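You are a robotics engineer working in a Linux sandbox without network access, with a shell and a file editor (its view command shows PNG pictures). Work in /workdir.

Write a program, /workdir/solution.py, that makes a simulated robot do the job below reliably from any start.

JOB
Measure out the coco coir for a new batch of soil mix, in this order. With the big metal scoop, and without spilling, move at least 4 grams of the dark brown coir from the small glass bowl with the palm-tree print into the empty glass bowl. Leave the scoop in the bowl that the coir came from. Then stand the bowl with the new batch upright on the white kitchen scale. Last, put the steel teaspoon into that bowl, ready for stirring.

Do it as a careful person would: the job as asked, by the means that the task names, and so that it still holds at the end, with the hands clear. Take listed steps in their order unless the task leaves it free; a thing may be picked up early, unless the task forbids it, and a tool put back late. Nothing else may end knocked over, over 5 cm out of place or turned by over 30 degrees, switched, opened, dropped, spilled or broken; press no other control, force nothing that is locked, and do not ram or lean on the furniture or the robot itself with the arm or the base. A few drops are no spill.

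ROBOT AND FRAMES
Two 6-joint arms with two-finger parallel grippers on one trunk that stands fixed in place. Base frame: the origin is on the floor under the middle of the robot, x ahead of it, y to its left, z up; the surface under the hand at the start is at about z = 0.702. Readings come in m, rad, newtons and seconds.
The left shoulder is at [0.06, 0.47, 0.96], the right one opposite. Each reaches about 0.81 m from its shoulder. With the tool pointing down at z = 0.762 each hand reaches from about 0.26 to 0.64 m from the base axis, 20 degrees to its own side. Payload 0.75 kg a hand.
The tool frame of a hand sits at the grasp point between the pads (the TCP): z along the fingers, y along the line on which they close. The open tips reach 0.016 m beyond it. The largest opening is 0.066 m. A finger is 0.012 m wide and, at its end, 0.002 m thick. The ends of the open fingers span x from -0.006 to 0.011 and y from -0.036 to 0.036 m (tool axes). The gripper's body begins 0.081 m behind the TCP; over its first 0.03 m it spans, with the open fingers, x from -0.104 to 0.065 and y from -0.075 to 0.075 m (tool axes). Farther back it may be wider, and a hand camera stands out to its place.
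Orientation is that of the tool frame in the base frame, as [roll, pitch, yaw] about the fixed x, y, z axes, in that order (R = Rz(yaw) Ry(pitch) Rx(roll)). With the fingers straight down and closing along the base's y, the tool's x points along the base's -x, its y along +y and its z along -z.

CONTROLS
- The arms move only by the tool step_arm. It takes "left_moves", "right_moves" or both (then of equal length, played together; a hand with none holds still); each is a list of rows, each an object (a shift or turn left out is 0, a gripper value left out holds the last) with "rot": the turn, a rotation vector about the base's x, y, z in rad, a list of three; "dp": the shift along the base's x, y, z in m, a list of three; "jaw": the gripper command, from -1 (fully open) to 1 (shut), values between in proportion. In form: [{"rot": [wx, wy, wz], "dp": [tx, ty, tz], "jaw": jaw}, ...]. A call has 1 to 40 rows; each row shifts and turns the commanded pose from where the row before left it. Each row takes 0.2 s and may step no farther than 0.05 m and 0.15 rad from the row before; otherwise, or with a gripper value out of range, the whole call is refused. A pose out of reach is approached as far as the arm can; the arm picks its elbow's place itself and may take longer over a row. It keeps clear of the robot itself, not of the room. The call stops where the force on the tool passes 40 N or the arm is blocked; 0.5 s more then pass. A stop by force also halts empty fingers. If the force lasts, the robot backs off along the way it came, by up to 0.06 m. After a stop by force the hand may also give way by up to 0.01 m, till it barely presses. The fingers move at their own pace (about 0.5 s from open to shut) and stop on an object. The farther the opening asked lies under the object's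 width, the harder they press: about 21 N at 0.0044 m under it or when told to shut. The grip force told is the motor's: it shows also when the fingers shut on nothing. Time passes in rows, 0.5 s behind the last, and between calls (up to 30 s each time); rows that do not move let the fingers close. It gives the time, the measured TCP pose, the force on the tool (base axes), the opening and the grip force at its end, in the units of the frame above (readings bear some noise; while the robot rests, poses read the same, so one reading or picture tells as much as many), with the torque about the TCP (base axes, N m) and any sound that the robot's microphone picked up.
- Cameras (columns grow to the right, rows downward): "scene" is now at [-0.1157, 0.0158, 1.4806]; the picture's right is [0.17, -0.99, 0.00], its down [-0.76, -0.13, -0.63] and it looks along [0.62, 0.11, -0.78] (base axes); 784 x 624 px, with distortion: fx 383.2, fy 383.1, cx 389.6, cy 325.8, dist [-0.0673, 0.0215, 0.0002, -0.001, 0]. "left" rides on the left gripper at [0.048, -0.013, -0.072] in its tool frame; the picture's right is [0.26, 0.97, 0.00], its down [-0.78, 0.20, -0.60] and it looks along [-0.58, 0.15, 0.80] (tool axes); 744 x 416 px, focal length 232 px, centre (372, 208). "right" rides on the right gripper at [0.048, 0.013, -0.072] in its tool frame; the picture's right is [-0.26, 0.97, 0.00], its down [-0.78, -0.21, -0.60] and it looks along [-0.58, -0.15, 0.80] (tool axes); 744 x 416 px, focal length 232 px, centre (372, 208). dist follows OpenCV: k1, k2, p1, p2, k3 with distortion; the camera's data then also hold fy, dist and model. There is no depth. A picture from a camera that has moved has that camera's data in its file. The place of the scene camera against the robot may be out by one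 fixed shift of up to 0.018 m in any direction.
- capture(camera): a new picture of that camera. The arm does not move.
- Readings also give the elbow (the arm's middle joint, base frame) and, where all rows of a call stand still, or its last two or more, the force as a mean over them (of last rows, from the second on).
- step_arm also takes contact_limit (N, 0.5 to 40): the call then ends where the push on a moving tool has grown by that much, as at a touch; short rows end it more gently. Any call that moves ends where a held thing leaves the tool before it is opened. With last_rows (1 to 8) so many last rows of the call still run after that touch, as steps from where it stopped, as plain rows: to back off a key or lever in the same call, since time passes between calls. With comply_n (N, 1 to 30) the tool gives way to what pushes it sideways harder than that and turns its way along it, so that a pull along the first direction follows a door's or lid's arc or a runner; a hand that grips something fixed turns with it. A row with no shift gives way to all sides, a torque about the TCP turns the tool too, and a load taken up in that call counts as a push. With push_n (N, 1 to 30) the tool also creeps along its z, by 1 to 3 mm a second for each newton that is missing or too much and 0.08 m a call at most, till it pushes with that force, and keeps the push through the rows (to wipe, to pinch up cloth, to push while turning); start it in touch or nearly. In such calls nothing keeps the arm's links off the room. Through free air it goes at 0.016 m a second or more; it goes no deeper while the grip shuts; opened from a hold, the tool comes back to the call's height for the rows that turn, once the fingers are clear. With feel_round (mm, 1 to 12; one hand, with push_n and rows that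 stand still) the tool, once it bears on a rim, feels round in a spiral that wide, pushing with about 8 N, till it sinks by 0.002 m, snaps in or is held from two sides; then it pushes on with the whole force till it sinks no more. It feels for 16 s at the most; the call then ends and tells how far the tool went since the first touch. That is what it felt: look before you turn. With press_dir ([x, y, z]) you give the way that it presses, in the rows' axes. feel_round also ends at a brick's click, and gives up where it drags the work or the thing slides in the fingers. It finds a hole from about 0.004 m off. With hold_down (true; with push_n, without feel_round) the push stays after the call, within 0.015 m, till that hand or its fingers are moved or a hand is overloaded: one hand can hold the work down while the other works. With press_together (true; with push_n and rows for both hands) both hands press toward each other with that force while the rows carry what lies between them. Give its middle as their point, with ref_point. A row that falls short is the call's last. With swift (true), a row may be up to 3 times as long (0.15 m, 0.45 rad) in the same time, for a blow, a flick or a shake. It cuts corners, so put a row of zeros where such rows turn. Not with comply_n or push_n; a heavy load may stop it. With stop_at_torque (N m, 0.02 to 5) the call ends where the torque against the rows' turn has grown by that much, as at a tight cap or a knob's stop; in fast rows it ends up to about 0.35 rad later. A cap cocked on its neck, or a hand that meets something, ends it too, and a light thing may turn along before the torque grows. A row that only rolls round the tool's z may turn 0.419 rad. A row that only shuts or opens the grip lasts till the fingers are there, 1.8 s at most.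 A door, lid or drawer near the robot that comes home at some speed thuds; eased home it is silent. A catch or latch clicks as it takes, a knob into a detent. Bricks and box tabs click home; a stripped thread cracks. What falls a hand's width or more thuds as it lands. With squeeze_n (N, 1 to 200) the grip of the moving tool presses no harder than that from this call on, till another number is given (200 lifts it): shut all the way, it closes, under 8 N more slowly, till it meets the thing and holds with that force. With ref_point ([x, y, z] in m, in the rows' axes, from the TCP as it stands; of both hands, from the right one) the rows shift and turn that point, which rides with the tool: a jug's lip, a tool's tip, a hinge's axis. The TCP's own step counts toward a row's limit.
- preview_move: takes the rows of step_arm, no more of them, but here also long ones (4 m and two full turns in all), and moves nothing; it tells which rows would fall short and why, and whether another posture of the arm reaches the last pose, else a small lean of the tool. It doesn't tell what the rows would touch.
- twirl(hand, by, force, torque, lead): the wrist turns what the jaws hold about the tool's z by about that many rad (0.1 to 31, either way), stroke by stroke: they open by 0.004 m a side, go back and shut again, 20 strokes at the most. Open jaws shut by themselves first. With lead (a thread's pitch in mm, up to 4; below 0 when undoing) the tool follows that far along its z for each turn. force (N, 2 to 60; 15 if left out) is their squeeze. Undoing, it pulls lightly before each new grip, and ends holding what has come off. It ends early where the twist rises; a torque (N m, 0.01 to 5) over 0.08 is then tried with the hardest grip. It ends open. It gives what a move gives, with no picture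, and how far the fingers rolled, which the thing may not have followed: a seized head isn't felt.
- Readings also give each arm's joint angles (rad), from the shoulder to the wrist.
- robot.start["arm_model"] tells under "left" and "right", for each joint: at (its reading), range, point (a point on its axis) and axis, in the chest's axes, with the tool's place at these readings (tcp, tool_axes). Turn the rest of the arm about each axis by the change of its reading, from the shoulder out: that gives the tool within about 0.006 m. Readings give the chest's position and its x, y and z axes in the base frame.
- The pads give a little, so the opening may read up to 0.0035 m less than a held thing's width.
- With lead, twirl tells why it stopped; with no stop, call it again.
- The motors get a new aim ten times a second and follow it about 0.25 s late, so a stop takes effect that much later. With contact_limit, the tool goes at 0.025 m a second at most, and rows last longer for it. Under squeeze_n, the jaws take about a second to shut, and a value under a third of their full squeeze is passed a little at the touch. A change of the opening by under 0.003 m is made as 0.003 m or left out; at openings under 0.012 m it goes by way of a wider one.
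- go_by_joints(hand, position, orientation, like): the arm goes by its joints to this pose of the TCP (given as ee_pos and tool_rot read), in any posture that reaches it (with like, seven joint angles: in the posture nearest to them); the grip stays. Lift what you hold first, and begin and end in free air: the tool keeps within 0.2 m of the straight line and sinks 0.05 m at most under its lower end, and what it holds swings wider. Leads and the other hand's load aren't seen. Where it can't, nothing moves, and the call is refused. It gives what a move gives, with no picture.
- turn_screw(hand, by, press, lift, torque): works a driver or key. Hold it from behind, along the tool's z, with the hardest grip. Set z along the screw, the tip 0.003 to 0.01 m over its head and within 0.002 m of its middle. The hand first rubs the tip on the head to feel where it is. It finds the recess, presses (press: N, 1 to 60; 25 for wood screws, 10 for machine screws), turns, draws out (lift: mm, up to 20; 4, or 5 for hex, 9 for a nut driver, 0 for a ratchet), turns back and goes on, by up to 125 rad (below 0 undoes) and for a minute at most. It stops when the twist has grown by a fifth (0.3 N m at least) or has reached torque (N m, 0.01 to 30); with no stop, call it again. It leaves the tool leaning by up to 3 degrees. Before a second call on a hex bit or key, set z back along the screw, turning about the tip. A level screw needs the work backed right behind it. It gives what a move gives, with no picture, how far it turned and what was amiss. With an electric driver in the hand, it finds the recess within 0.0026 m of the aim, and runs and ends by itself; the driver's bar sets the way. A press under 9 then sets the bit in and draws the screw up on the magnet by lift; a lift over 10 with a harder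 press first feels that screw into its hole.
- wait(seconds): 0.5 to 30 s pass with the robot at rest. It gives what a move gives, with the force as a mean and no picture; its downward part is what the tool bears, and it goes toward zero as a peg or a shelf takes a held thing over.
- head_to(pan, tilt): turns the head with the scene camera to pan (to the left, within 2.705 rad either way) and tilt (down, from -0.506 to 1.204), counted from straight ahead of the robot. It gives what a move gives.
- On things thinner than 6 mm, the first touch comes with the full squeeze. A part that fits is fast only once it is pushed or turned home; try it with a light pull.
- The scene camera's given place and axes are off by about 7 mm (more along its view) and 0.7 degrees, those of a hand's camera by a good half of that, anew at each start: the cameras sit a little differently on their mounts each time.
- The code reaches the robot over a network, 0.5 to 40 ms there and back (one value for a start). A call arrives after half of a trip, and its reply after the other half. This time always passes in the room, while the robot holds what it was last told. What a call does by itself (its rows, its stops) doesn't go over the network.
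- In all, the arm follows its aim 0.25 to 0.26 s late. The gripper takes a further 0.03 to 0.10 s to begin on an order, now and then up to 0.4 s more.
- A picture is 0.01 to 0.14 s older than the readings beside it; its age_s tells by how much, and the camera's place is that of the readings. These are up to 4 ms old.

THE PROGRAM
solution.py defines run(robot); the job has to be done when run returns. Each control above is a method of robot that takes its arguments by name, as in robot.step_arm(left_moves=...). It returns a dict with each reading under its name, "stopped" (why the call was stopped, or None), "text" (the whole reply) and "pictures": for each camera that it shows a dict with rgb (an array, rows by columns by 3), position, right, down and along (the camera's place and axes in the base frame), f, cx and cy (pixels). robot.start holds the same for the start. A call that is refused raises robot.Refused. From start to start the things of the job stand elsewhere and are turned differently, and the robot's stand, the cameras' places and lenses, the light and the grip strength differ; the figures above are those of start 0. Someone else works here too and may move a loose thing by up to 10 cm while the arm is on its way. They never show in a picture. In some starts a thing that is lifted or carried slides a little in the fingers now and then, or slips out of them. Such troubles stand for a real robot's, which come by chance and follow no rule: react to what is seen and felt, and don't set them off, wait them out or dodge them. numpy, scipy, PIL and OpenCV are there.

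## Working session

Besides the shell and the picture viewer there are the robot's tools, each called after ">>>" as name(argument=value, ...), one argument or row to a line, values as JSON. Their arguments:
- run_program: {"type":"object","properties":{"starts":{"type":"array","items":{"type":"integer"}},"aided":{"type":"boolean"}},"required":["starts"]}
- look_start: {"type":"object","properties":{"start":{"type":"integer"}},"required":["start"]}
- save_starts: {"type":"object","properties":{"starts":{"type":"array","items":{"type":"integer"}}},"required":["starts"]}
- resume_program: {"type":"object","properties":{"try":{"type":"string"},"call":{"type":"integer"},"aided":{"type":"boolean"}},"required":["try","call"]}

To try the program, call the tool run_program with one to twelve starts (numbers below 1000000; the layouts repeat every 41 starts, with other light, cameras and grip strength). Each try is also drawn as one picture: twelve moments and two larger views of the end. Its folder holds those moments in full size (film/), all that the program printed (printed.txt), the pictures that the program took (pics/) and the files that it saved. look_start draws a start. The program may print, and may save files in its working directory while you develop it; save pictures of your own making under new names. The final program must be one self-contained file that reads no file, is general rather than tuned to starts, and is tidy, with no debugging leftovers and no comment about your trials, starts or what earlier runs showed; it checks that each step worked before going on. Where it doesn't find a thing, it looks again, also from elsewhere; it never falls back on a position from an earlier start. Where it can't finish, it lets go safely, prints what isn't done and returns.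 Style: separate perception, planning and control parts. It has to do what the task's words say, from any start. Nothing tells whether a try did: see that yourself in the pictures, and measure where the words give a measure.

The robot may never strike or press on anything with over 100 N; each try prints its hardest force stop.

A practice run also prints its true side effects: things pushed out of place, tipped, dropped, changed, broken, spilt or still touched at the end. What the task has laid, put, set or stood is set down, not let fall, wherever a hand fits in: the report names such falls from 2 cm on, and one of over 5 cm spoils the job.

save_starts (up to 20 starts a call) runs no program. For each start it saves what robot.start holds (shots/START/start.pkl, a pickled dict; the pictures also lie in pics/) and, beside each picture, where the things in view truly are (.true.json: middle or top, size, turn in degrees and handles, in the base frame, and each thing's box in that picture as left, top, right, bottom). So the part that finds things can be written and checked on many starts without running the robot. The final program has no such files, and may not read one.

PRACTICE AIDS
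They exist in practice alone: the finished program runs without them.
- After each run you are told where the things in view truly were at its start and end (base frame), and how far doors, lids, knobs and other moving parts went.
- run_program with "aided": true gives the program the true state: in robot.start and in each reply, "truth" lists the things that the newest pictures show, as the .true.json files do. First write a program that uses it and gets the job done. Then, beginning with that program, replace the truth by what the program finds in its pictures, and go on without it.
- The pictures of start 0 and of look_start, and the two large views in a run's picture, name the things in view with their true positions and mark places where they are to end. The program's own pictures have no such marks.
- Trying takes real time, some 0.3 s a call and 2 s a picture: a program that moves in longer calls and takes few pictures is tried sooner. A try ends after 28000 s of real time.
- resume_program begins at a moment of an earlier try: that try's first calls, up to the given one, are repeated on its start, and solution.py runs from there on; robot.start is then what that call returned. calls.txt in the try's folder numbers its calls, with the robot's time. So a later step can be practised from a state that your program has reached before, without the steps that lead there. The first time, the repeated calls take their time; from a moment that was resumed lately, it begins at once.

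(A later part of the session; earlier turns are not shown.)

>>> run_program(
  starts=[14,15,16,20,25,1],
  aided=true,
)

```text
start 14: the program ran to its end; ended at 844 s after 439 calls; force stops 0; side effects: teaspoon was dropped, not set down; teaspoon was let fall 27 cm into its place; picture: runs/037_start14/film.png
truly, at the start (base frame, m): flour scoop middle [0.255, -0.361, 0.723], turned 133.0 degrees; small palm-print bowl middle [0.46, -0.22, 0.738], turned -90.0 degrees; medium palm-print bowl middle [0.37, -0.05, 0.742], turned -90.0 degrees; kitchen scale pan top [0.338, 0.14, 0.72], turned -90.0 degrees; teaspoon middle [0.552, -0.054, 0.709], turned -150.0 degrees; kitchen scale tare button middle [0.234, 0.085, 0.721], slid to -0.0 (shut 0.0, open 0.002); kitchen scale middle [0.32, 0.14, 0.711], turned -90.0 degrees; small flamingo bowl middle [0.61, 0.195, 0.738], turned -35.0 degrees; small nursery pot middle [0.495, -0.42, 0.744], turned -90.0 degrees; plain glass tumbler middle [0.515, 0.325, 0.745], turned -20.0 degrees
truly, at the end (base frame, m): flour scoop middle [0.255, -0.361, 0.723], turned 133.0 degrees; small palm-print bowl middle [0.46, -0.22, 0.738], turned -90.0 degrees; medium palm-print bowl middle [0.338, 0.141, 0.76], turned -92.0 degrees; kitchen scale pan top [0.338, 0.14, 0.72], turned -90.0 degrees; teaspoon middle [0.272, 0.069, 0.719], turned -61.0 degrees; small nursery pot middle [0.495, -0.42, 0.744], turned -90.0 degrees; plain glass tumbler middle [0.515, 0.325, 0.745], turned -20.0 degrees; wooden spoon middle [0.25, -0.7, 0.71], turned -90.0 degrees
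truly, parts that move: kitchen scale tare button slides from 0 (shut) to 2 (open) mm: -0 at the start, -0 to -0 on the way, -0 at the end
| round 0 dropped None 0 [0.333, 0.153, 0.759] 30
| round 1 dropped the teaspoon isn't where it was 1 [0.272, 0.069, 0.719] 12

start 15: the program ran to its end; ended at 1367 s after 748 calls; force stops 0; side effects: none; picture: runs/037_start15/film.png
truly, at the start (base frame, m): flour scoop middle [0.274, -0.17, 0.723], turned -75.0 degrees; small palm-print bowl middle [0.51, -0.02, 0.738], turned -90.0 degrees; medium palm-print bowl middle [0.42, 0.15, 0.742], turned -90.0 degrees; kitchen scale pan top [0.388, 0.34, 0.72], turned -90.0 degrees; teaspoon middle [0.638, 0.153, 0.709], turned 103.0 degrees; small nursery pot middle [0.545, -0.22, 0.744], turned -90.0 degrees; kitchen scale tare button middle [0.284, 0.285, 0.721], slid to -0.0 (shut 0.0, open 0.002); kitchen scale middle [0.37, 0.34, 0.711], turned -90.0 degrees; potted climbing plant middle [0.74, -0.17, 0.815], turned -90.0 degrees
truly, at the end (base frame, m): flour scoop middle [0.274, -0.17, 0.723], turned -75.0 degrees; small palm-print bowl middle [0.51, -0.02, 0.738], turned -90.0 degrees; medium palm-print bowl middle [0.39, 0.34, 0.76], turned -84.0 degrees; kitchen scale pan top [0.388, 0.34, 0.72], turned -90.0 degrees; teaspoon middle [0.384, 0.368, 0.77], turned -62.0 degrees; wooden spoon middle [0.3, -0.5, 0.71], turned -90.0 degrees; measuring jug middle [0.55, -0.65, 0.774], turned -70.0 degrees; kitchen scale middle [0.37, 0.34, 0.711], turned -90.0 degrees; plain glass tumbler middle [0.565, 0.525, 0.745], turned -20.0 degrees; kitchen scale tare button middle [0.284, 0.285, 0.721], slid to -0.0 (shut 0.0, open 0.002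)
truly, parts that move: kitchen scale tare button slides from 0 (shut) to 2 (open) mm: -0 at the start, -0 to -0 on the way, -0 at the end; plant mister bottle trigger turns from 0 (shut) to 20 (open) degrees: -0 at the start, -0 to -0 on the way, -0 at the end; left table drawer slides from 0 (shut) to 300 (open) mm: 0 at the start, 0 to 0 on the way, 0 at the end
| round 0 dropped None 1 [0.378, 0.352, 0.759] 31
| round 1 dropped None 2 [0.387, 0.356, 0.76] 35
| round 2 dropped None 2 [0.39, 0.354, 0.759] 31
| round 3 dropped None 2 [0.384, 0.368, 0.77] 94

start 16: the program ran to its end; ended at 966 s after 543 calls; force stops 0; side effects: teaspoon was dropped, not set down; teaspoon was let fall 13 cm into its place; picture: runs/037_start16/film.png
truly, at the start (base frame, m): flour scoop middle [0.25, -0.205, 0.723], turned -160.0 degrees; small palm-print bowl middle [0.46, -0.17, 0.738], turned -90.0 degrees; medium palm-print bowl middle [0.37, 0.0, 0.742], turned -90.0 degrees; kitchen scale pan top [0.338, 0.19, 0.72], turned -90.0 degrees; teaspoon middle [0.579, 0.058, 0.709], turned -86.0 degrees; kitchen scale middle [0.32, 0.19, 0.711], turned -90.0 degrees; kitchen scale tare button middle [0.234, 0.135, 0.721], slid to -0.0 (shut 0.0, open 0.002); small flamingo bowl middle [0.61, 0.245, 0.738], turned -35.0 degrees; plain glass tumbler middle [0.515, 0.375, 0.745], turned -20.0 degrees; palm-print tumbler middle [0.64, 0.385, 0.745], turned 0.0 degrees; paper cocktail parasol middle [0.821, 0.169, 0.83], turned -85.0 degrees
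truly, at the end (base frame, m): flour scoop middle [0.25, -0.205, 0.723], turned -160.0 degrees; small palm-print bowl middle [0.46, -0.17, 0.738], turned -90.0 degrees; medium palm-print bowl middle [0.337, 0.19, 0.76], turned -94.0 degrees; kitchen scale pan top [0.338, 0.19, 0.72], turned -90.0 degrees; teaspoon middle [0.336, 0.205, 0.759], turned -68.0 degrees; small nursery pot middle [0.495, -0.37, 0.744], turned -90.0 degrees; wooden spoon middle [0.25, -0.65, 0.71], turned -90.0 degrees; plain glass tumbler middle [0.515, 0.375, 0.745], turned -20.0 degrees; measuring jug middle [0.5, -0.8, 0.774], turned -70.0 degrees
truly, parts that move: kitchen scale tare button slides from 0 (shut) to 2 (open) mm: -0 at the start, -0 to -0 on the way, -0 at the end
| round 0 dropped None 0 [0.329, 0.219, 0.77] 92
| round 1 dropped None 2 [0.338, 0.203, 0.758] 30
| round 2 dropped None 3 [0.316, 0.212, 0.765] 149
| round 3 dropped None 1 [0.336, 0.205, 0.759] 30

start 20: the program ran to its end; ended at 956 s after 523 calls; force stops 0; side effects: teaspoon was dropped, not set down; teaspoon was let fall 13 cm into its place; picture: runs/037_start20/film.png
truly, at the start (base frame, m): flour scoop middle [0.281, -0.253, 0.723], turned -136.0 degrees; small palm-print bowl middle [0.473, -0.173, 0.738], turned 177.0 degrees; medium palm-print bowl middle [0.42, 0.05, 0.742], turned -90.0 degrees; kitchen scale pan top [0.388, 0.24, 0.72], turned -90.0 degrees; teaspoon middle [0.53, 0.15, 0.709], turned -90.0 degrees; kitchen scale tare button middle [0.284, 0.185, 0.721], slid to -0.0 (shut 0.0, open 0.002); small nursery pot middle [0.545, -0.32, 0.744], turned -90.0 degrees; kitchen scale middle [0.37, 0.24, 0.711], turned -90.0 degrees; potted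 climbing plant middle [0.74, -0.27, 0.815], turned -90.0 degrees
truly, at the end (base frame, m): flour scoop middle [0.281, -0.253, 0.723], turned -136.0 degrees; small palm-print bowl middle [0.473, -0.173, 0.738], turned 177.0 degrees; medium palm-print bowl middle [0.386, 0.242, 0.76], turned -77.0 degrees; kitchen scale pan top [0.388, 0.24, 0.72], turned -90.0 degrees; teaspoon middle [0.375, 0.251, 0.76], turned -69.0 degrees; wooden spoon middle [0.3, -0.6, 0.71], turned -90.0 degrees; plain glass tumbler middle [0.565, 0.425, 0.745], turned -20.0 degrees; small nursery pot middle [0.545, -0.32, 0.744], turned -90.0 degrees; measuring jug middle [0.55, -0.75, 0.774], turned -70.0 degrees
truly, parts that move: kitchen scale tare button slides from 0 (shut) to 2 (open) mm: -0 at the start, -0 to -0 on the way, -0 at the end; left table drawer slides from 0 (shut) to 300 (open) mm: 0 at the start, 0 to 0 on the way, 0 at the end
| round 0 dropped None 1 [0.375, 0.236, 0.758] 30
| round 1 dropped None 4 [0.375, 0.231, 0.759] 30
| round 2 dropped None 3 [0.38, 0.254, 0.759] 34
| round 3 dropped None 3 [0.375, 0.251, 0.76] 47

start 25: the program ran to its end; ended at 1089 s after 610 calls; force stops 0; side effects: none; picture: runs/037_start25/film.png
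truly, at the start (base frame, m): flour scoop middle [0.305, -0.331, 0.723], turned -79.0 degrees; small palm-print bowl middle [0.46, -0.17, 0.738], turned -90.0 degrees; medium palm-print bowl middle [0.37, 0.0, 0.742], turned -90.0 degrees; kitchen scale pan top [0.338, 0.19, 0.72], turned -90.0 degrees; teaspoon middle [0.537, -0.013, 0.709], turned 134.0 degrees; kitchen scale tare button middle [0.234, 0.135, 0.721], slid to -0.0 (shut 0.0, open 0.002); kitchen scale middle [0.32, 0.19, 0.711], turned -90.0 degrees; small nursery pot middle [0.495, -0.37, 0.744], turned -90.0 degrees; potted climbing plant middle [0.69, -0.32, 0.815], turned -90.0 degrees; small flamingo bowl middle [0.61, 0.245, 0.738], turned -35.0 degrees; plain glass tumbler middle [0.515, 0.375, 0.745], turned -20.0 degrees
truly, at the end (base frame, m): flour scoop middle [0.305, -0.331, 0.723], turned -79.0 degrees; small palm-print bowl middle [0.46, -0.17, 0.738], turned -90.0 degrees; medium palm-print bowl middle [0.333, 0.199, 0.76], turned -93.0 degrees; kitchen scale pan top [0.337, 0.197, 0.72], turned -87.0 degrees; teaspoon middle [0.385, 0.098, 0.71], turned -1.0 degrees; small nursery pot middle [0.495, -0.37, 0.744], turned -90.0 degrees; wooden spoon middle [0.25, -0.65, 0.71], turned -90.0 degrees; plain glass tumbler middle [0.515, 0.375, 0.745], turned -20.0 degrees
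truly, parts that move: kitchen scale tare button slides from 0 (shut) to 2 (open) mm: -0 at the start, -0 to -0 on the way, -0 at the end
| round 0 dropped None 4 [0.323, 0.199, 0.76] 34
| round 1 dropped None 1 [0.318, 0.212, 0.77] 92
| round 2 dropped the teaspoon can't be picked up where it lies 2 [0.385, 0.098, 0.71] 176

start 1: the program ran to its end; ended at 1045 s after 552 calls; force stops 0; side effects: teaspoon was dropped, not set down; teaspoon was let fall 11 cm into its place; picture: runs/037_start1/film.png
truly, at the start (base frame, m): flour scoop middle [0.323, -0.315, 0.723], turned -129.0 degrees; small palm-print bowl middle [0.51, -0.22, 0.738], turned -90.0 degrees; medium palm-print bowl middle [0.42, -0.05, 0.742], turned -90.0 degrees; kitchen scale pan top [0.388, 0.14, 0.72], turned -90.0 degrees; teaspoon middle [0.554, -0.057, 0.709], turned 84.0 degrees; kitchen scale tare button middle [0.284, 0.085, 0.721], slid to -0.0 (shut 0.0, open 0.002); kitchen scale middle [0.37, 0.14, 0.711], turned -90.0 degrees; small nursery pot middle [0.545, -0.42, 0.744], turned -90.0 degrees; plain glass tumbler middle [0.565, 0.325, 0.745], turned -20.0 degrees; small flamingo bowl middle [0.66, 0.195, 0.738], turned -35.0 degrees; potted climbing plant middle [0.74, -0.37, 0.815], turned -90.0 degrees
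truly, at the end (base frame, m): flour scoop middle [0.323, -0.315, 0.723], turned -129.0 degrees; small palm-print bowl middle [0.51, -0.22, 0.738], turned -90.0 degrees; medium palm-print bowl middle [0.387, 0.14, 0.76], turned -103.0 degrees; kitchen scale pan top [0.388, 0.14, 0.72], turned -90.0 degrees; teaspoon middle [0.379, 0.151, 0.76], turned -66.0 degrees; small nursery pot middle [0.545, -0.42, 0.744], turned -90.0 degrees; wooden spoon middle [0.3, -0.7, 0.71], turned -90.0 degrees; plain glass tumbler middle [0.565, 0.325, 0.745], turned -20.0 degrees
truly, parts that move: kitchen scale tare button slides from 0 (shut) to 2 (open) mm: -0 at the start, -0 to -0 on the way, -0 at the end; left table drawer slides from 0 (shut) to 300 (open) mm: 0 at the start, 0 to 0 on the way, 0 at the end
| round 0 dropped None 1 [0.39, 0.155, 0.76] 44
| round 1 dropped None 1 [0.376, 0.15, 0.759] 37
| round 2 dropped None 2 [0.386, 0.153, 0.76] 50
| round 3 dropped None 2 [0.379, 0.151, 0.76] 31
```

```bash
cd /workdir/runs; for s in 16 20 1 15; do echo "=== $s"; sed -n '/DROP/,$p' 037_start$s/out.txt | grep "DROP\|TRUE\|TROUBLE\|ROUND\|release\|[-]>.*open\|STOPPED" | sed 's/^ *//; s/the teaspoon//; s/ planned.*//; s/ypr.*//; s/\[[0-9]* v[0-9]* t[0-9]*\]//; s/TROUBLE/T/; s/isn.t in the fingers/empty/; s/isn.t where it was/moved/; s/TRUE//' | uniq | tr '\n' '|' | sed 's/ROUND/\nROUND/g' | cut -c1-900; echo; done
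```

```text
=== 16
DROP [537  95 971] |T 137  empty| [0.449, 0.081, 0.709] -119.0 13|-> left open 0.0017| release| [0.329, 0.219, 0.77] -51.0 92|
ROUND 0 None| [0.329, 0.219, 0.77] -51.0 92|T 205  empty| [0.337, 0.204, 0.76] -60.0 32|-> left open 0.0056|DROP [ 515  112 1020] |T 239  empty| [0.475, 0.135, 0.707] -84.0 155|T 257  empty| [0.473, 0.134, 0.71] -86.0 176|-> left open 0.0018|STOPPED 278 stopped in row 11 (left hand): the held thing left the tool; the commanded pose is now the measured one|T 278 the left arm stopped: stopped in row 11 (left hand): the held thing left the tool; the commanded pose is now the measured one| [0.508, 0.161, 0.709] -96.0 13|-> left open 0.0051| release| [0.338, 0.203, 0.758] -95.0 30|
ROUND 1 None| [0.338, 0.203, 0.758] -95.0 30|-> left open 0.0049|T 351  empty| [0.336, 0.204, 0.759] -98.0 34|T 369  empty| [0.347, 0.204, 0.76] -86.0 34|-> left open 0.0055|DROP [382 171 911] |T 406  empty| [0.444, 0.119, 0.71] 75.0 176|-> left open 0.0068| release| [0.316, 0.212, 0.765] -47.0 149|
ROUND 2 None| [0.316, 0.212, 0.765] -47.0 149|-> left open 0.0049|DROP [ 501  129 1033] |T 490  empty| [0.506, 0.173, 0.709] -46.0 18|-> left open 0.0027| release| [0.336, 0.205, 0.759] -68.0 30|
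ROUND 3 None|

=== 20
DROP [431 181 913] |T 135  empty| [0.371, 0.241, 0.76] 29.0 34|-> left open 0.0048| release| [0.375, 0.236, 0.758] 20.0 30|
ROUND 0 None| [0.375, 0.236, 0.758] 20.0 30|-> left open 0.0048|DROP [378 225 872] |T 221  empty| [0.377, 0.229, 0.759] 69.0 29|T 234  moved| [0.377, 0.229, 0.759] 69.0 29|T 247  moved| [0.377, 0.229, 0.759] 69.0 29|-> left open 0.0052| release| [0.375, 0.231, 0.759] 14.0 30|
ROUND 1 None| [0.375, 0.231, 0.759] 14.0 30|T 312  moved| [0.375, 0.231, 0.759] 14.0 30|-> left open 0.0048|T 330  empty| [0.373, 0.23, 0.76] 9.0 30|-> left open 0.0052|DROP [467 200 915] |T 362  empty| [0.56, 0.047, 0.709] 52.0 18|-> left open 0.0019| release| [0.38, 0.254, 0.759] -69.0 34|
ROUND 2 None| [0.38, 0.254, 0.759] -69.0 34|-> left open 0.0011|DROP [401 215 893] |T 448  empty| [0.395, 0.23, 0.76] 115.0 30|T 465  empty| [0.395, 0.232, 0.76] 111.0 78|-> left open 0.0019| release| [0.375, 0.251, 0.76] -69.0 47|
ROUND 3 None|

=== 1
DROP [370 110 879] |T 175  empty| [0.373, 0.134, 0.759] 9.0 35|-> left open 0.0017| release| [0.39, 0.155, 0.76] -68.0 44|
ROUND 0 None| [0.39, 0.155, 0.76] -68.0 44|-> left open 0.0014|DROP [324  23 939] |T 259  empty| [0.433, 0.013, 0.709] -175.0 5|-> right open 0.0017| release| [0.305, -0.106, 0.709] -112.0 5|-> left open 0.0053| release| [0.376, 0.15, 0.759] -64.0 37|
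ROUND 1 None| [0.376, 0.15, 0.759] -64.0 37|-> left open 0.0014|DROP [352 120 880] |T 367  empty| [0.371, 0.143, 0.76] 20.0 35|-> left open 0.0017| release| [0.386, 0.153, 0.76] -65.0 50|
ROUND 2 None| [0.386, 0.153, 0.76] -65.0 50|T 436  empty| [0.385, 0.153, 0.76] -63.0 31|-> left open 0.005|DROP [329  16 946] |T 471  empty| [0.299, 0.033, 0.709] 3.0 13|-> left open 0.002| release| [0.328, -0.083, 0.709] -121.0 0|-> left open 0.0017| release| [0.379, 0.151, 0.76] -66.0 31|
ROUND 3 None|

=== 15
DROP [391 298 898] |T 160  empty| [0.392, 0.325, 0.759] 119.0 31|-> left open 0.0057| release| [0.378, 0.352, 0.759] -70.0 31|
ROUND 0 None| [0.378, 0.352, 0.759] -70.0 31|T 228  empty| [0.378, 0.35, 0.76] -74.0 81|-> left open 0.0021|DROP [432 193 843] |T 264  empty| [0.491, 0.226, 0.707] -136.0 150|T 282  empty| [0.488, 0.229, 0.707] -127.0 150|T 302  empty| [0.49, 0.225, 0.71] -124.0 176|T 323  empty| [0.496, 0.222, 0.707] -132.0 155|T 343  empty| [0.497, 0.22, 0.71] -145.0 176|-> left open 0.0046| release| [0.387, 0.356, 0.76] -55.0 35|
ROUND 1 None| [0.387, 0.356, 0.76] -55.0 35|T 415  empty| [0.388, 0.356, 0.76] -54.0 29|-> left open 0.0053|DROP [392 263 910] |T 450  empty| [0.401, 0.091, 0.709] 90.0 18|-> left open 0.0051|T 474 the right arm finds no free way|T 480 the right arm finds no free way|T 486 the right arm finds no free way|T 492 the right arm finds no free way| release| [0.39, 0.354, 0.759] -82.0 31|
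ROUND 2 None| [0.39, 0.354, 0.759] -82.0 31|T 538  moved| [0.39, 0.354, 0.759] -82.0 31|-> left open 0.0053|DROP [419 236 863] |T 571  empty| [0.486, 0.25, 0.709] -139.0 5|T 588  empty| [0.486, 0.25, 0.709] -139.0 5|T 608  empty| [0.486, 0.25, 0.709] -139.0 5|T 628  empty| [0.485, 0.25, 0.709] -136.0 18|T 649  empty| [0.485, 0.25, 0.709] -136.0 18|T 669  empty| [0.484, 0.252, 0.709] -136.0 5|-> left open 0.0014| release| [0.317, 0.146, 0.709] -167.0 13|-> left open 0.0021| release| [0.384, 0.368, 0.77] -62.0 94|
ROUND 3 None|
```

```bash
cd /workdir; ls; ls runs | tail -5; wc -l src/*; cat dev/build.sh
```

```text
__pycache__
dev
pics
runs
shots
solution.py
src
start0
view
037_start14
037_start15
037_start16
037_start20
037_start25
   273 src/10_geometry.py
   244 src/15_shapes.py
   179 src/20_control.py
   102 src/30_calibration.py
   399 src/40_perception.py
   440 src/50_planning.py
   421 src/60_job.py
  2058 total
#!/bin/bash
# [REPLAY="run,n"] build.sh [experiment files]  -> solution.py ; also dev/sol.py for offline use
cd /workdir
R=None; [ -n "$REPLAY" ] && R="('${REPLAY%,*}',${REPLAY#*,})"
{ cat src/*.py dev/harness.py; echo "REPLAY=$R"; [ -n "$1" ] && cat "$@"; } > dev/sol.py
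if [ -n "$1" ]; then cp dev/sol.py solution.py; else cat src/*.py > solution.py; fi
python3 -m py_compile solution.py
```

```bash
cd /workdir; cat src/60_job.py
```

```text
# =============================================================================
# The job
# =============================================================================

SIGHT = {SCOOP: 0.24, SPOON: 0.22, COIR_BOWL: 0.25, BATCH_BOWL: 0.27, SCALE: 0.32}
GRIPPED = {SCOOP: (0.009, 0.026), BATCH_BOWL: (0.001, 0.012), SPOON: (0.001, 0.012)}
GRAMS_ASKED = 4.0
SURPLUS = 1.22
NUDGE = 0.009
MOST_LEEWAY = 0.008
MOST_RETAKES = 5
ROUNDS = 12


class Worker:
    """One arm with its planner: it travels, looks, grips, carries and lets go."""

    def __init__(self, rig, side, other_side, world):
        self.rig, self.arm, self.world = rig, rig.arms[side], world
        self.plan = Planner(self.arm, rig.arms[other_side], world)
        self.mate = self.held = self.hold = self.meant_hold = self.origin = None

    def park(self):
        if self.held is None and np.abs(self.arm.target() - PARKED).max() > 0.25:
            self.arm.glide(self.plan.route(PARKED))

    def travel(self, tool):
        """Go to a pose by a free way."""
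        self.mate.park()
        load = None if self.held is None else carried(self.held, self.hold)
        self.arm.glide(self.plan.route(self.arm.inverse(tool), load, (self.held,)))
        self.note_load()

    def slide(self, tools, step=0.012, turn=0.07, **options):
        """Go straight from pose to pose."""
        self.mate.park()
        path = self.arm.inverse(in_steps(Pose.chain(self.arm.forward(self.arm.target()), tools), step, turn))
        if self.arm.room(path[1:]).min() < -0.1 or np.abs(np.diff(path, axis=0)).max() > 0.8:
            raise Trouble(f"the {self.arm.side} arm can't follow its way")
        self.arm.follow(path[1:], **options)
        self.note_load()

    def carry(self, poses, step=0.012, turn=0.07):
        self.slide(poses @ self.hold, step, turn)

    def grips(self):
        """Whether the fingers stand as far apart as the held thing is thick."""
        by_wall = self.held is SCOOP and self.hold.p[0] > 0
        least, most = (-1, 0.008) if by_wall else GRIPPED[self.held]
        return least <= self.arm.opening() <= most

    def note_load(self):
        if self.held is not None:
            self.world.poses[self.held] = self.arm.pose() @ self.hold.inv()
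            if not self.grips():
                raise Trouble(f"the {self.held.name} isn't in the fingers")

    def look(self, slack=0.002):
        """A picture by the hand's camera; with little slack, what it shows is placed as this hand sees it."""
        view = self.rig.look(self.arm.side)
        view.slack[:2] = slack
        return view

    def release(self):
        shape, self.held = self.held, None
        self.arm.grip(0.8 * GAPE)
        self.slide(closing_in(shape, self.arm.forward(self.arm.target()))[0])

    def withdraw(self):
        """After a mishap: let go of what isn't gripped any more, and rise clear of the work."""
        if self.held is not None:
            self.world.poses[self.held] = self.arm.pose() @ self.hold.inv()
            if not self.grips():
                self.world.lost_at.setdefault(self.held, self.world.poses[self.held])
                self.held = None
        if self.held is None and self.arm.opening() < 0.7 * GAPE:
            self.arm.grip(GAPE)
        tool = self.arm.pose()
        lowest = tool.p if self.held is None else (tool @ self.hold.inv()).apply(self.held.MIDDLE)
        if lowest[2] < TABLE + 0.12 and self.held is not BATCH_BOWL:
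            clear = tool if self.held else tool.shifted(-0.02 * tool.R[:, 2])
            self.slide(Pose.chain(clear, clear.shifted(UP * min(TABLE + 0.13 - lowest[2], 0.08))))
            self.arm.settle()

    def put_back(self):
        """Set the held thing down where it was taken from."""
        self.travel(self.origin.shifted(UP * 0.04) @ self.hold)
        self.carry(self.origin, 0.005)
        self.release()


class Job:
    """The steps in their order. Each looks first, tells whether its result is there, and else works toward it."""

    def __init__(self, robot):
        self.rig, self.world = Rig(robot), World()
        self.poses = self.world.poses
        self.right, self.left = self.workers = [Worker(self.rig, *sides, self.world) for sides in (SIDES, SIDES[::-1])]
        self.right.mate, self.left.mate = self.left, self.right
        self.sweeps = self.loads = 0
        self.retakes = {SCOOP: 0, SPOON: 0}

    # ---- Looking

    def sweep(self):
        """Pictures of the whole table by the free hands and the head; each time from other places."""
        postures = SURVEY_POSTURES + np.array([0.12, -0.1, 0, 0, 0, 0.5]) * np.sin(2.0 * self.sweeps)
        self.sweeps += 1
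        views = []
        for worker in self.workers:
            worker.mate.park()
            for joints in postures[worker.plan.tightness(postures, FULL_OPENING, None, ())[0] > 0.02]:
                if not worker.held:
                    worker.arm.glide(worker.plan.route(joints), 0.045, 0.14)
                    views.append(worker.look())
            worker.park()
        return views + [self.rig.look("scene")]

    def survey(self):
        """Look over the table from many sides, calibrate by that, and find the things."""
        for arm in self.rig.arms.values():
            arm.glide([PARKED], 0.045, 0.14)
        self.rig.aim_head(0.0, 0.85)
        views = self.sweep()
        calibrate(self.rig, views)
        self.poses.clear()
        for shape in (SCALE, BATCH_BOWL, COIR_BOWL, SCOOP, SPOON):
            pose = find(shape, self.poses, views)
            if pose is None:
                raise Trouble(f"the {shape.name} can't be found")
            self.poses[shape] = pose
        self.world.clutter = Clutter(self.poses, views)
        return True

    def observe(self, shape, farther=0.0, toward=None, earlier=()):
        """A picture of a thing by a free hand's camera, from another side than the earlier ones."""
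        points, eyes = self.poses[shape].apply(shape.outline(UP)[0][::4]), [view.pose.p for view in earlier]
        options = [(*worker.plan.view(points, SIGHT[shape] + farther, toward, eyes), worker)
                   for worker in self.workers if not worker.held]
        best, = cheapest(np.array([option[0] for option in options]), "no camera can get a view")
        _, tool, worker = options[best]
        worker.travel(tool)
        if worker.arm.opening() < FULL_OPENING - 0.005:
            worker.arm.grip(FULL_OPENING)
        return worker.look()

    def note(self, shape, views):
        """Note where the pictures show a resting thing. Tells whether they show it."""
        pose = locate(shape, self.poses, views)
        if pose is not None:
            self.poses[shape] = pose
        return pose is not None

    def search(self, shape):
        """Look for a lost thing all over the table."""
        pose = find(shape, self.poses, self.sweep())
        if pose is not None:
            self.poses[shape] = pose

    def inspect(self, shape):
        """Look at a resting thing from close by; from farther off and then all over the table if it isn't found."""
        views = []
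        for farther in (0.0, 0.0, 0.08, 0.08, 0.15, 0.15):
            views.append(self.observe(shape, farther, earlier=views))
            if len(views) > 1:
                latest = views[-3:] + [self.rig.look("scene")]
                if self.note(shape, latest):
                    return latest
        self.search(shape)
        raise Trouble(f"the {shape.name} isn't where it was last seen")

    def stayed(self, shape, views):
        """Whether a thing is about where it was last seen."""
        before = self.poses[shape]
        if not self.note(shape, views):
            self.inspect(shape)
        after = self.poses[shape]
        return before.gap(after)[0] < 0.012 and before.R[:, 0] @ after.R[:, 0] > np.cos(0.2)

    def check_hold(self, worker, target):
        """Measure how the held thing sits in the fingers. Returns pictures of the target beside it."""
        shape, pose = worker.held, self.poses[worker.held]
        aside = np.cross(UP, pose.R[:, 0]) if shape is SCOOP else np.zeros(3)
        aside *= np.sign(aside @ (pose.p - worker.mate.arm.kin.shoulder))
        sides = []
        for _ in range(2):
            for thing, toward in ((shape, aside - UP), (target, None)):
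                with suppress(NoWay):
                    sides.append(self.observe(thing, toward=toward, earlier=sides))
            worker.mate.park()
            views = sides + [worker.look(0.0005), self.rig.look("scene")]
            pose = worker.arm.pose() @ worker.hold.inv()
            pose = pose if shape is SPOON else in_hand(shape, pose, worker.arm.pose(), views)
            if pose:
                break
        else:
            raise Trouble(f"the {shape.name} isn't seen in the hand")
        worker.hold = pose.inv() @ worker.arm.pose()
        worker.note_load()
        if shape is SCOOP:
            for view in views:
                view.hide(pose.apply(shape.hull))
        return views

    def laid_in(self, shape, bowl):
        """Whether a utensil lies in the bowl. One that fell in is taken up and laid anew, if a few tries do it."""
        pose = self.poses[shape]
        if not holds_tip(bowl, self.poses[bowl], shape, pose):
            return False
        fall = (self.world.lost_at.get(shape, pose).apply(shape.MIDDLE) - pose.apply(shape.MIDDLE))[2]
        self.retakes[shape] += fall > 0.02
        return fall <= 0.02 or self.retakes[shape] > MOST_RETAKES

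    def grams_in_batch(self):
        view = self.observe(BATCH_BOWL)
        view.hide(self.poses[SCOOP].apply(SCOOP.hull))
        self.stayed(BATCH_BOWL, [view, self.rig.look("scene")])
        return coir_grams(self.poses[BATCH_BOWL], view)

    # ---- Handling

    def grasp(self, worker, shape, hold, askew=Pose()):
        """Close in on a thing and grip it, unless it has been moved meanwhile."""
        gape = gape_for(askew)
        ahead = np.array([NUDGE * (shape is SCOOP and hold.p[0] < 0), 0, 0])
        landing = askew @ hold.shifted(-ahead)
        self.world.failed_grips.append(self.poses[shape] @ askew @ hold)
        worker.arm.grip(gape)
        worker.travel(closing_in(shape, self.poses[shape] @ landing, gape)[0])
        hovering = worker.arm.target()
        stayed = self.stayed(shape, [worker.look(0.0003), self.rig.look("scene")])
        if not stayed or (hovering != worker.arm.target()).any():
            raise Trouble(f"the {shape.name} isn't where it was")
        course = closing_in(shape, self.poses[shape] @ landing, gape)
        worker.slide(course[1])
        worker.arm.settle()
        worker.slide(course[2], 0.008, contact_limit=36)
        if ahead.any():
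            worker.arm.grip(0.7 * gape)
            worker.slide(course[2].shifted(self.poses[shape].R @ ahead * 1.3), 0.006)
        worker.arm.grip(0.0)
        worker.origin = self.poses[shape] @ askew
        worker.held, worker.hold, worker.meant_hold = shape, worker.origin.inv() @ worker.arm.pose(), hold
        worker.note_load()
        self.world.failed_grips.pop()
        self.world.lost_at.pop(shape, None)

    def take(self, workers, shape, use_of):
        """Pick up a utensil with a hold that serves for its use, or else lay it where such a hold can be had."""
        side, hold, askew, way = plan_pick([worker.plan for worker in workers], shape, use_of)
        worker = self.workers[SIDES.index(side)]
        self.grasp(worker, shape, hold, askew)
        if way is None:
            worker.slide(worker.plan.rising(carried(shape, worker.hold), (shape, worker.mate.arm)))
        else:
            worker.carry(way[1:-1])
            worker.arm.settle()
            worker.carry(way[-1], 0.008)
            worker.release()

    def line_up(self, worker, target, approach):
        """Approach a target till it and the hold are seen to be as planned. Returns the rest of the way."""
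        self.note(target, self.check_hold(worker, target))
        for _ in range(4):
            way = approach()
            hold, way = worker.hold, self.poses[target].inv() @ way
            if self.stayed(target, self.check_hold(worker, target)) and hold.gap(worker.hold)[1] < 0.12:
                way = self.poses[target] @ way
                worker.carry(way[0], 0.008, 0.04)
                worker.arm.settle()
                return way[1:]
        raise Trouble(f"the {worker.held.name} can't be lined up with the {target.name}")

    def poise(self, ways_of):
        """Bring the scoop to the start of its best way at a bowl; once it has been in one, it is kept level."""
        worker = self.right
        ways, cost = ways_of(worker.hold)
        if self.world.scoop_over_bowls() and worker.origin.p[2] > TABLE + 0.04:
            ferry, way = worker.plan.joining(ways, cost, worker.hold)
            worker.carry(ferry, 0.008, 0.04)
        else:
            way = ways[cheapest(cost, "the scoop can't be brought over the bowl")]
            worker.travel(way[0] @ worker.hold)
        return way

    def move_load(self):
        """One stroke through the coir, one pour, and back over the coir bowl."""
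        worker = self.right
        stroke = self.line_up(worker, COIR_BOWL, partial(self.poise, worker.plan.strokes))
        dip, dig, rise = stroke[:5], stroke[5:11], stroke[11:]
        worker.carry(dip, 0.01, 0.07)
        worker.origin = dig[-1]
        worker.carry(Pose.chain(dig, rise), 0.005, 0.04)
        pour = self.line_up(worker, BATCH_BOWL, partial(self.poise, worker.plan.pours))
        poised = self.poses[SCOOP]
        self.loads += 1
        worker.carry(pour, 0.006, 0.05)
        self.rig.robot.wait(seconds=1.0)
        worker.carry(Pose.chain(pour[::-1], poised), 0.012, 0.1)
        self.check_hold(worker, BATCH_BOWL)
        self.poise(worker.plan.beddings)

    def lay_scoop(self, next_hold=None):
        """Lay the held scoop into the coir bowl."""
        worker = self.right
        beddings = partial(worker.plan.beddings, next_hold=next_hold)
        worker.carry(self.line_up(worker, COIR_BOWL, partial(self.poise, beddings)), 0.007, 0.06)
        worker.release()

    def bring_bowl(self):
        """Carry the batch bowl, upright, to just over the scale's pan."""
        worker, held = self.left, self.poses[BATCH_BOWL]
        upright = Pose(held.p, rot_z(bearing(held.R[:, 0])))
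        ways, cost = worker.plan.bowl_ways(BATCH_BOWL, upright, worker.hold, self.poses[SCALE].apply(SCALE.PAN))
        way = ways[cheapest(cost, "the batch bowl can't be brought to the scale")]
        worker.carry(way[1:-1])
        return way[-2:]

    def bring_spoon(self, worker):
        ways, cost = worker.plan.spoon_ways(worker.hold)
        way = ways[cheapest(cost, "the teaspoon can't be brought into the batch bowl")]
        worker.travel(way[0] @ worker.hold)
        return way

    # ---- The steps

    def fill(self):
        aside = np.linalg.norm((self.poses[SCOOP].apply(SCOOP.LOAD) - self.poses[BATCH_BOWL].p)[:2])
        if self.loads and aside > BATCH_BOWL.radius and self.grams_in_batch() > GRAMS_ASKED * SURPLUS:
            return True
        if not self.right.held:
            self.inspect(SCOOP)
            self.take([self.right], SCOOP, Planner.scoop_use)
        if self.right.held:
            try:
                self.move_load()
            except NoWay:
                self.lay_scoop(self.right.meant_hold)
        return False

    def leave_scoop(self):
        worker = self.right
        if not worker.held:
            self.note(COIR_BOWL, self.inspect(SCOOP))
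            if self.laid_in(SCOOP, COIR_BOWL):
                return True
            self.take([worker], SCOOP, Planner.scoop_use)
        if worker.held:
            self.lay_scoop()
        return False

    def weigh(self):
        worker = self.left
        if not worker.held:
            self.stayed(SCALE, self.inspect(BATCH_BOWL))
            pan = self.poses[SCALE].apply(SCALE.PAN)
            if np.linalg.norm(self.poses[BATCH_BOWL].p - pan) < 0.025:
                return True
            self.grasp(worker, BATCH_BOWL, worker.plan.bowl_grip(BATCH_BOWL, pan))
            worker.carry(worker.origin.shifted(UP * 0.045), 0.008)
            worker.arm.settle()
        standing = self.line_up(worker, SCALE, self.bring_bowl)[-1]
        worker.carry(standing.shifted(UP * -0.008), 0.004)
        worker.release()
        return False

    def add_spoon(self):
        if not any(worker.held for worker in self.workers):
            self.note(BATCH_BOWL, self.inspect(SPOON))
            if self.laid_in(SPOON, BATCH_BOWL):
                return True
            self.take(self.workers, SPOON, Planner.spoon_use)
        for worker in self.workers:
            if worker.held:
                worker.carry(self.line_up(worker, BATCH_BOWL, partial(self.bring_spoon, worker)), 0.008)
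                worker.release()
        return False

    def attempt(self, action):
        """The action's result, or the trouble that it ran into."""
        try:
            return action()
        except (Trouble, self.rig.robot.Refused) as trouble:
            return trouble

    def achieve(self, step):
        """Work at a step till its result is seen. Returns what kept it from being done, if anything."""
        problem, self.world.leeway = "its result isn't seen", 0.0
        for _ in range(ROUNDS):
            outcome = self.attempt(step)
            if outcome is True:
                return None
            if isinstance(outcome, NoWay):
                self.world.leeway = min(self.world.leeway + 0.002, MOST_LEEWAY)
            if outcome:
                problem = outcome
                for worker in self.workers:
                    self.attempt(worker.withdraw)
        return problem

    def work(self):
        steps = [("finding the things", self.survey), ("moving the coir into the empty bowl", self.fill),
                 ("leaving the scoop in the coir bowl", self.leave_scoop),
                 ("standing the batch on the scale", self.weigh), ("putting the teaspoon in", self.add_spoon)]
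        for k, (_, step) in enumerate(steps):
            problem = self.achieve(step)
            if problem:
                print(f"Stopped, since {problem}. Not done: {'; '.join(name for name, _ in steps[k:])}.")
                break
        if self.right.held is SCOOP and self.world.scoop_over_bowls():
            self.attempt(self.lay_scoop)
        for worker in self.workers:
            if worker.held:
                self.attempt(worker.put_back)
            self.attempt(worker.park)


def run(robot):
    Job(robot).work()
```

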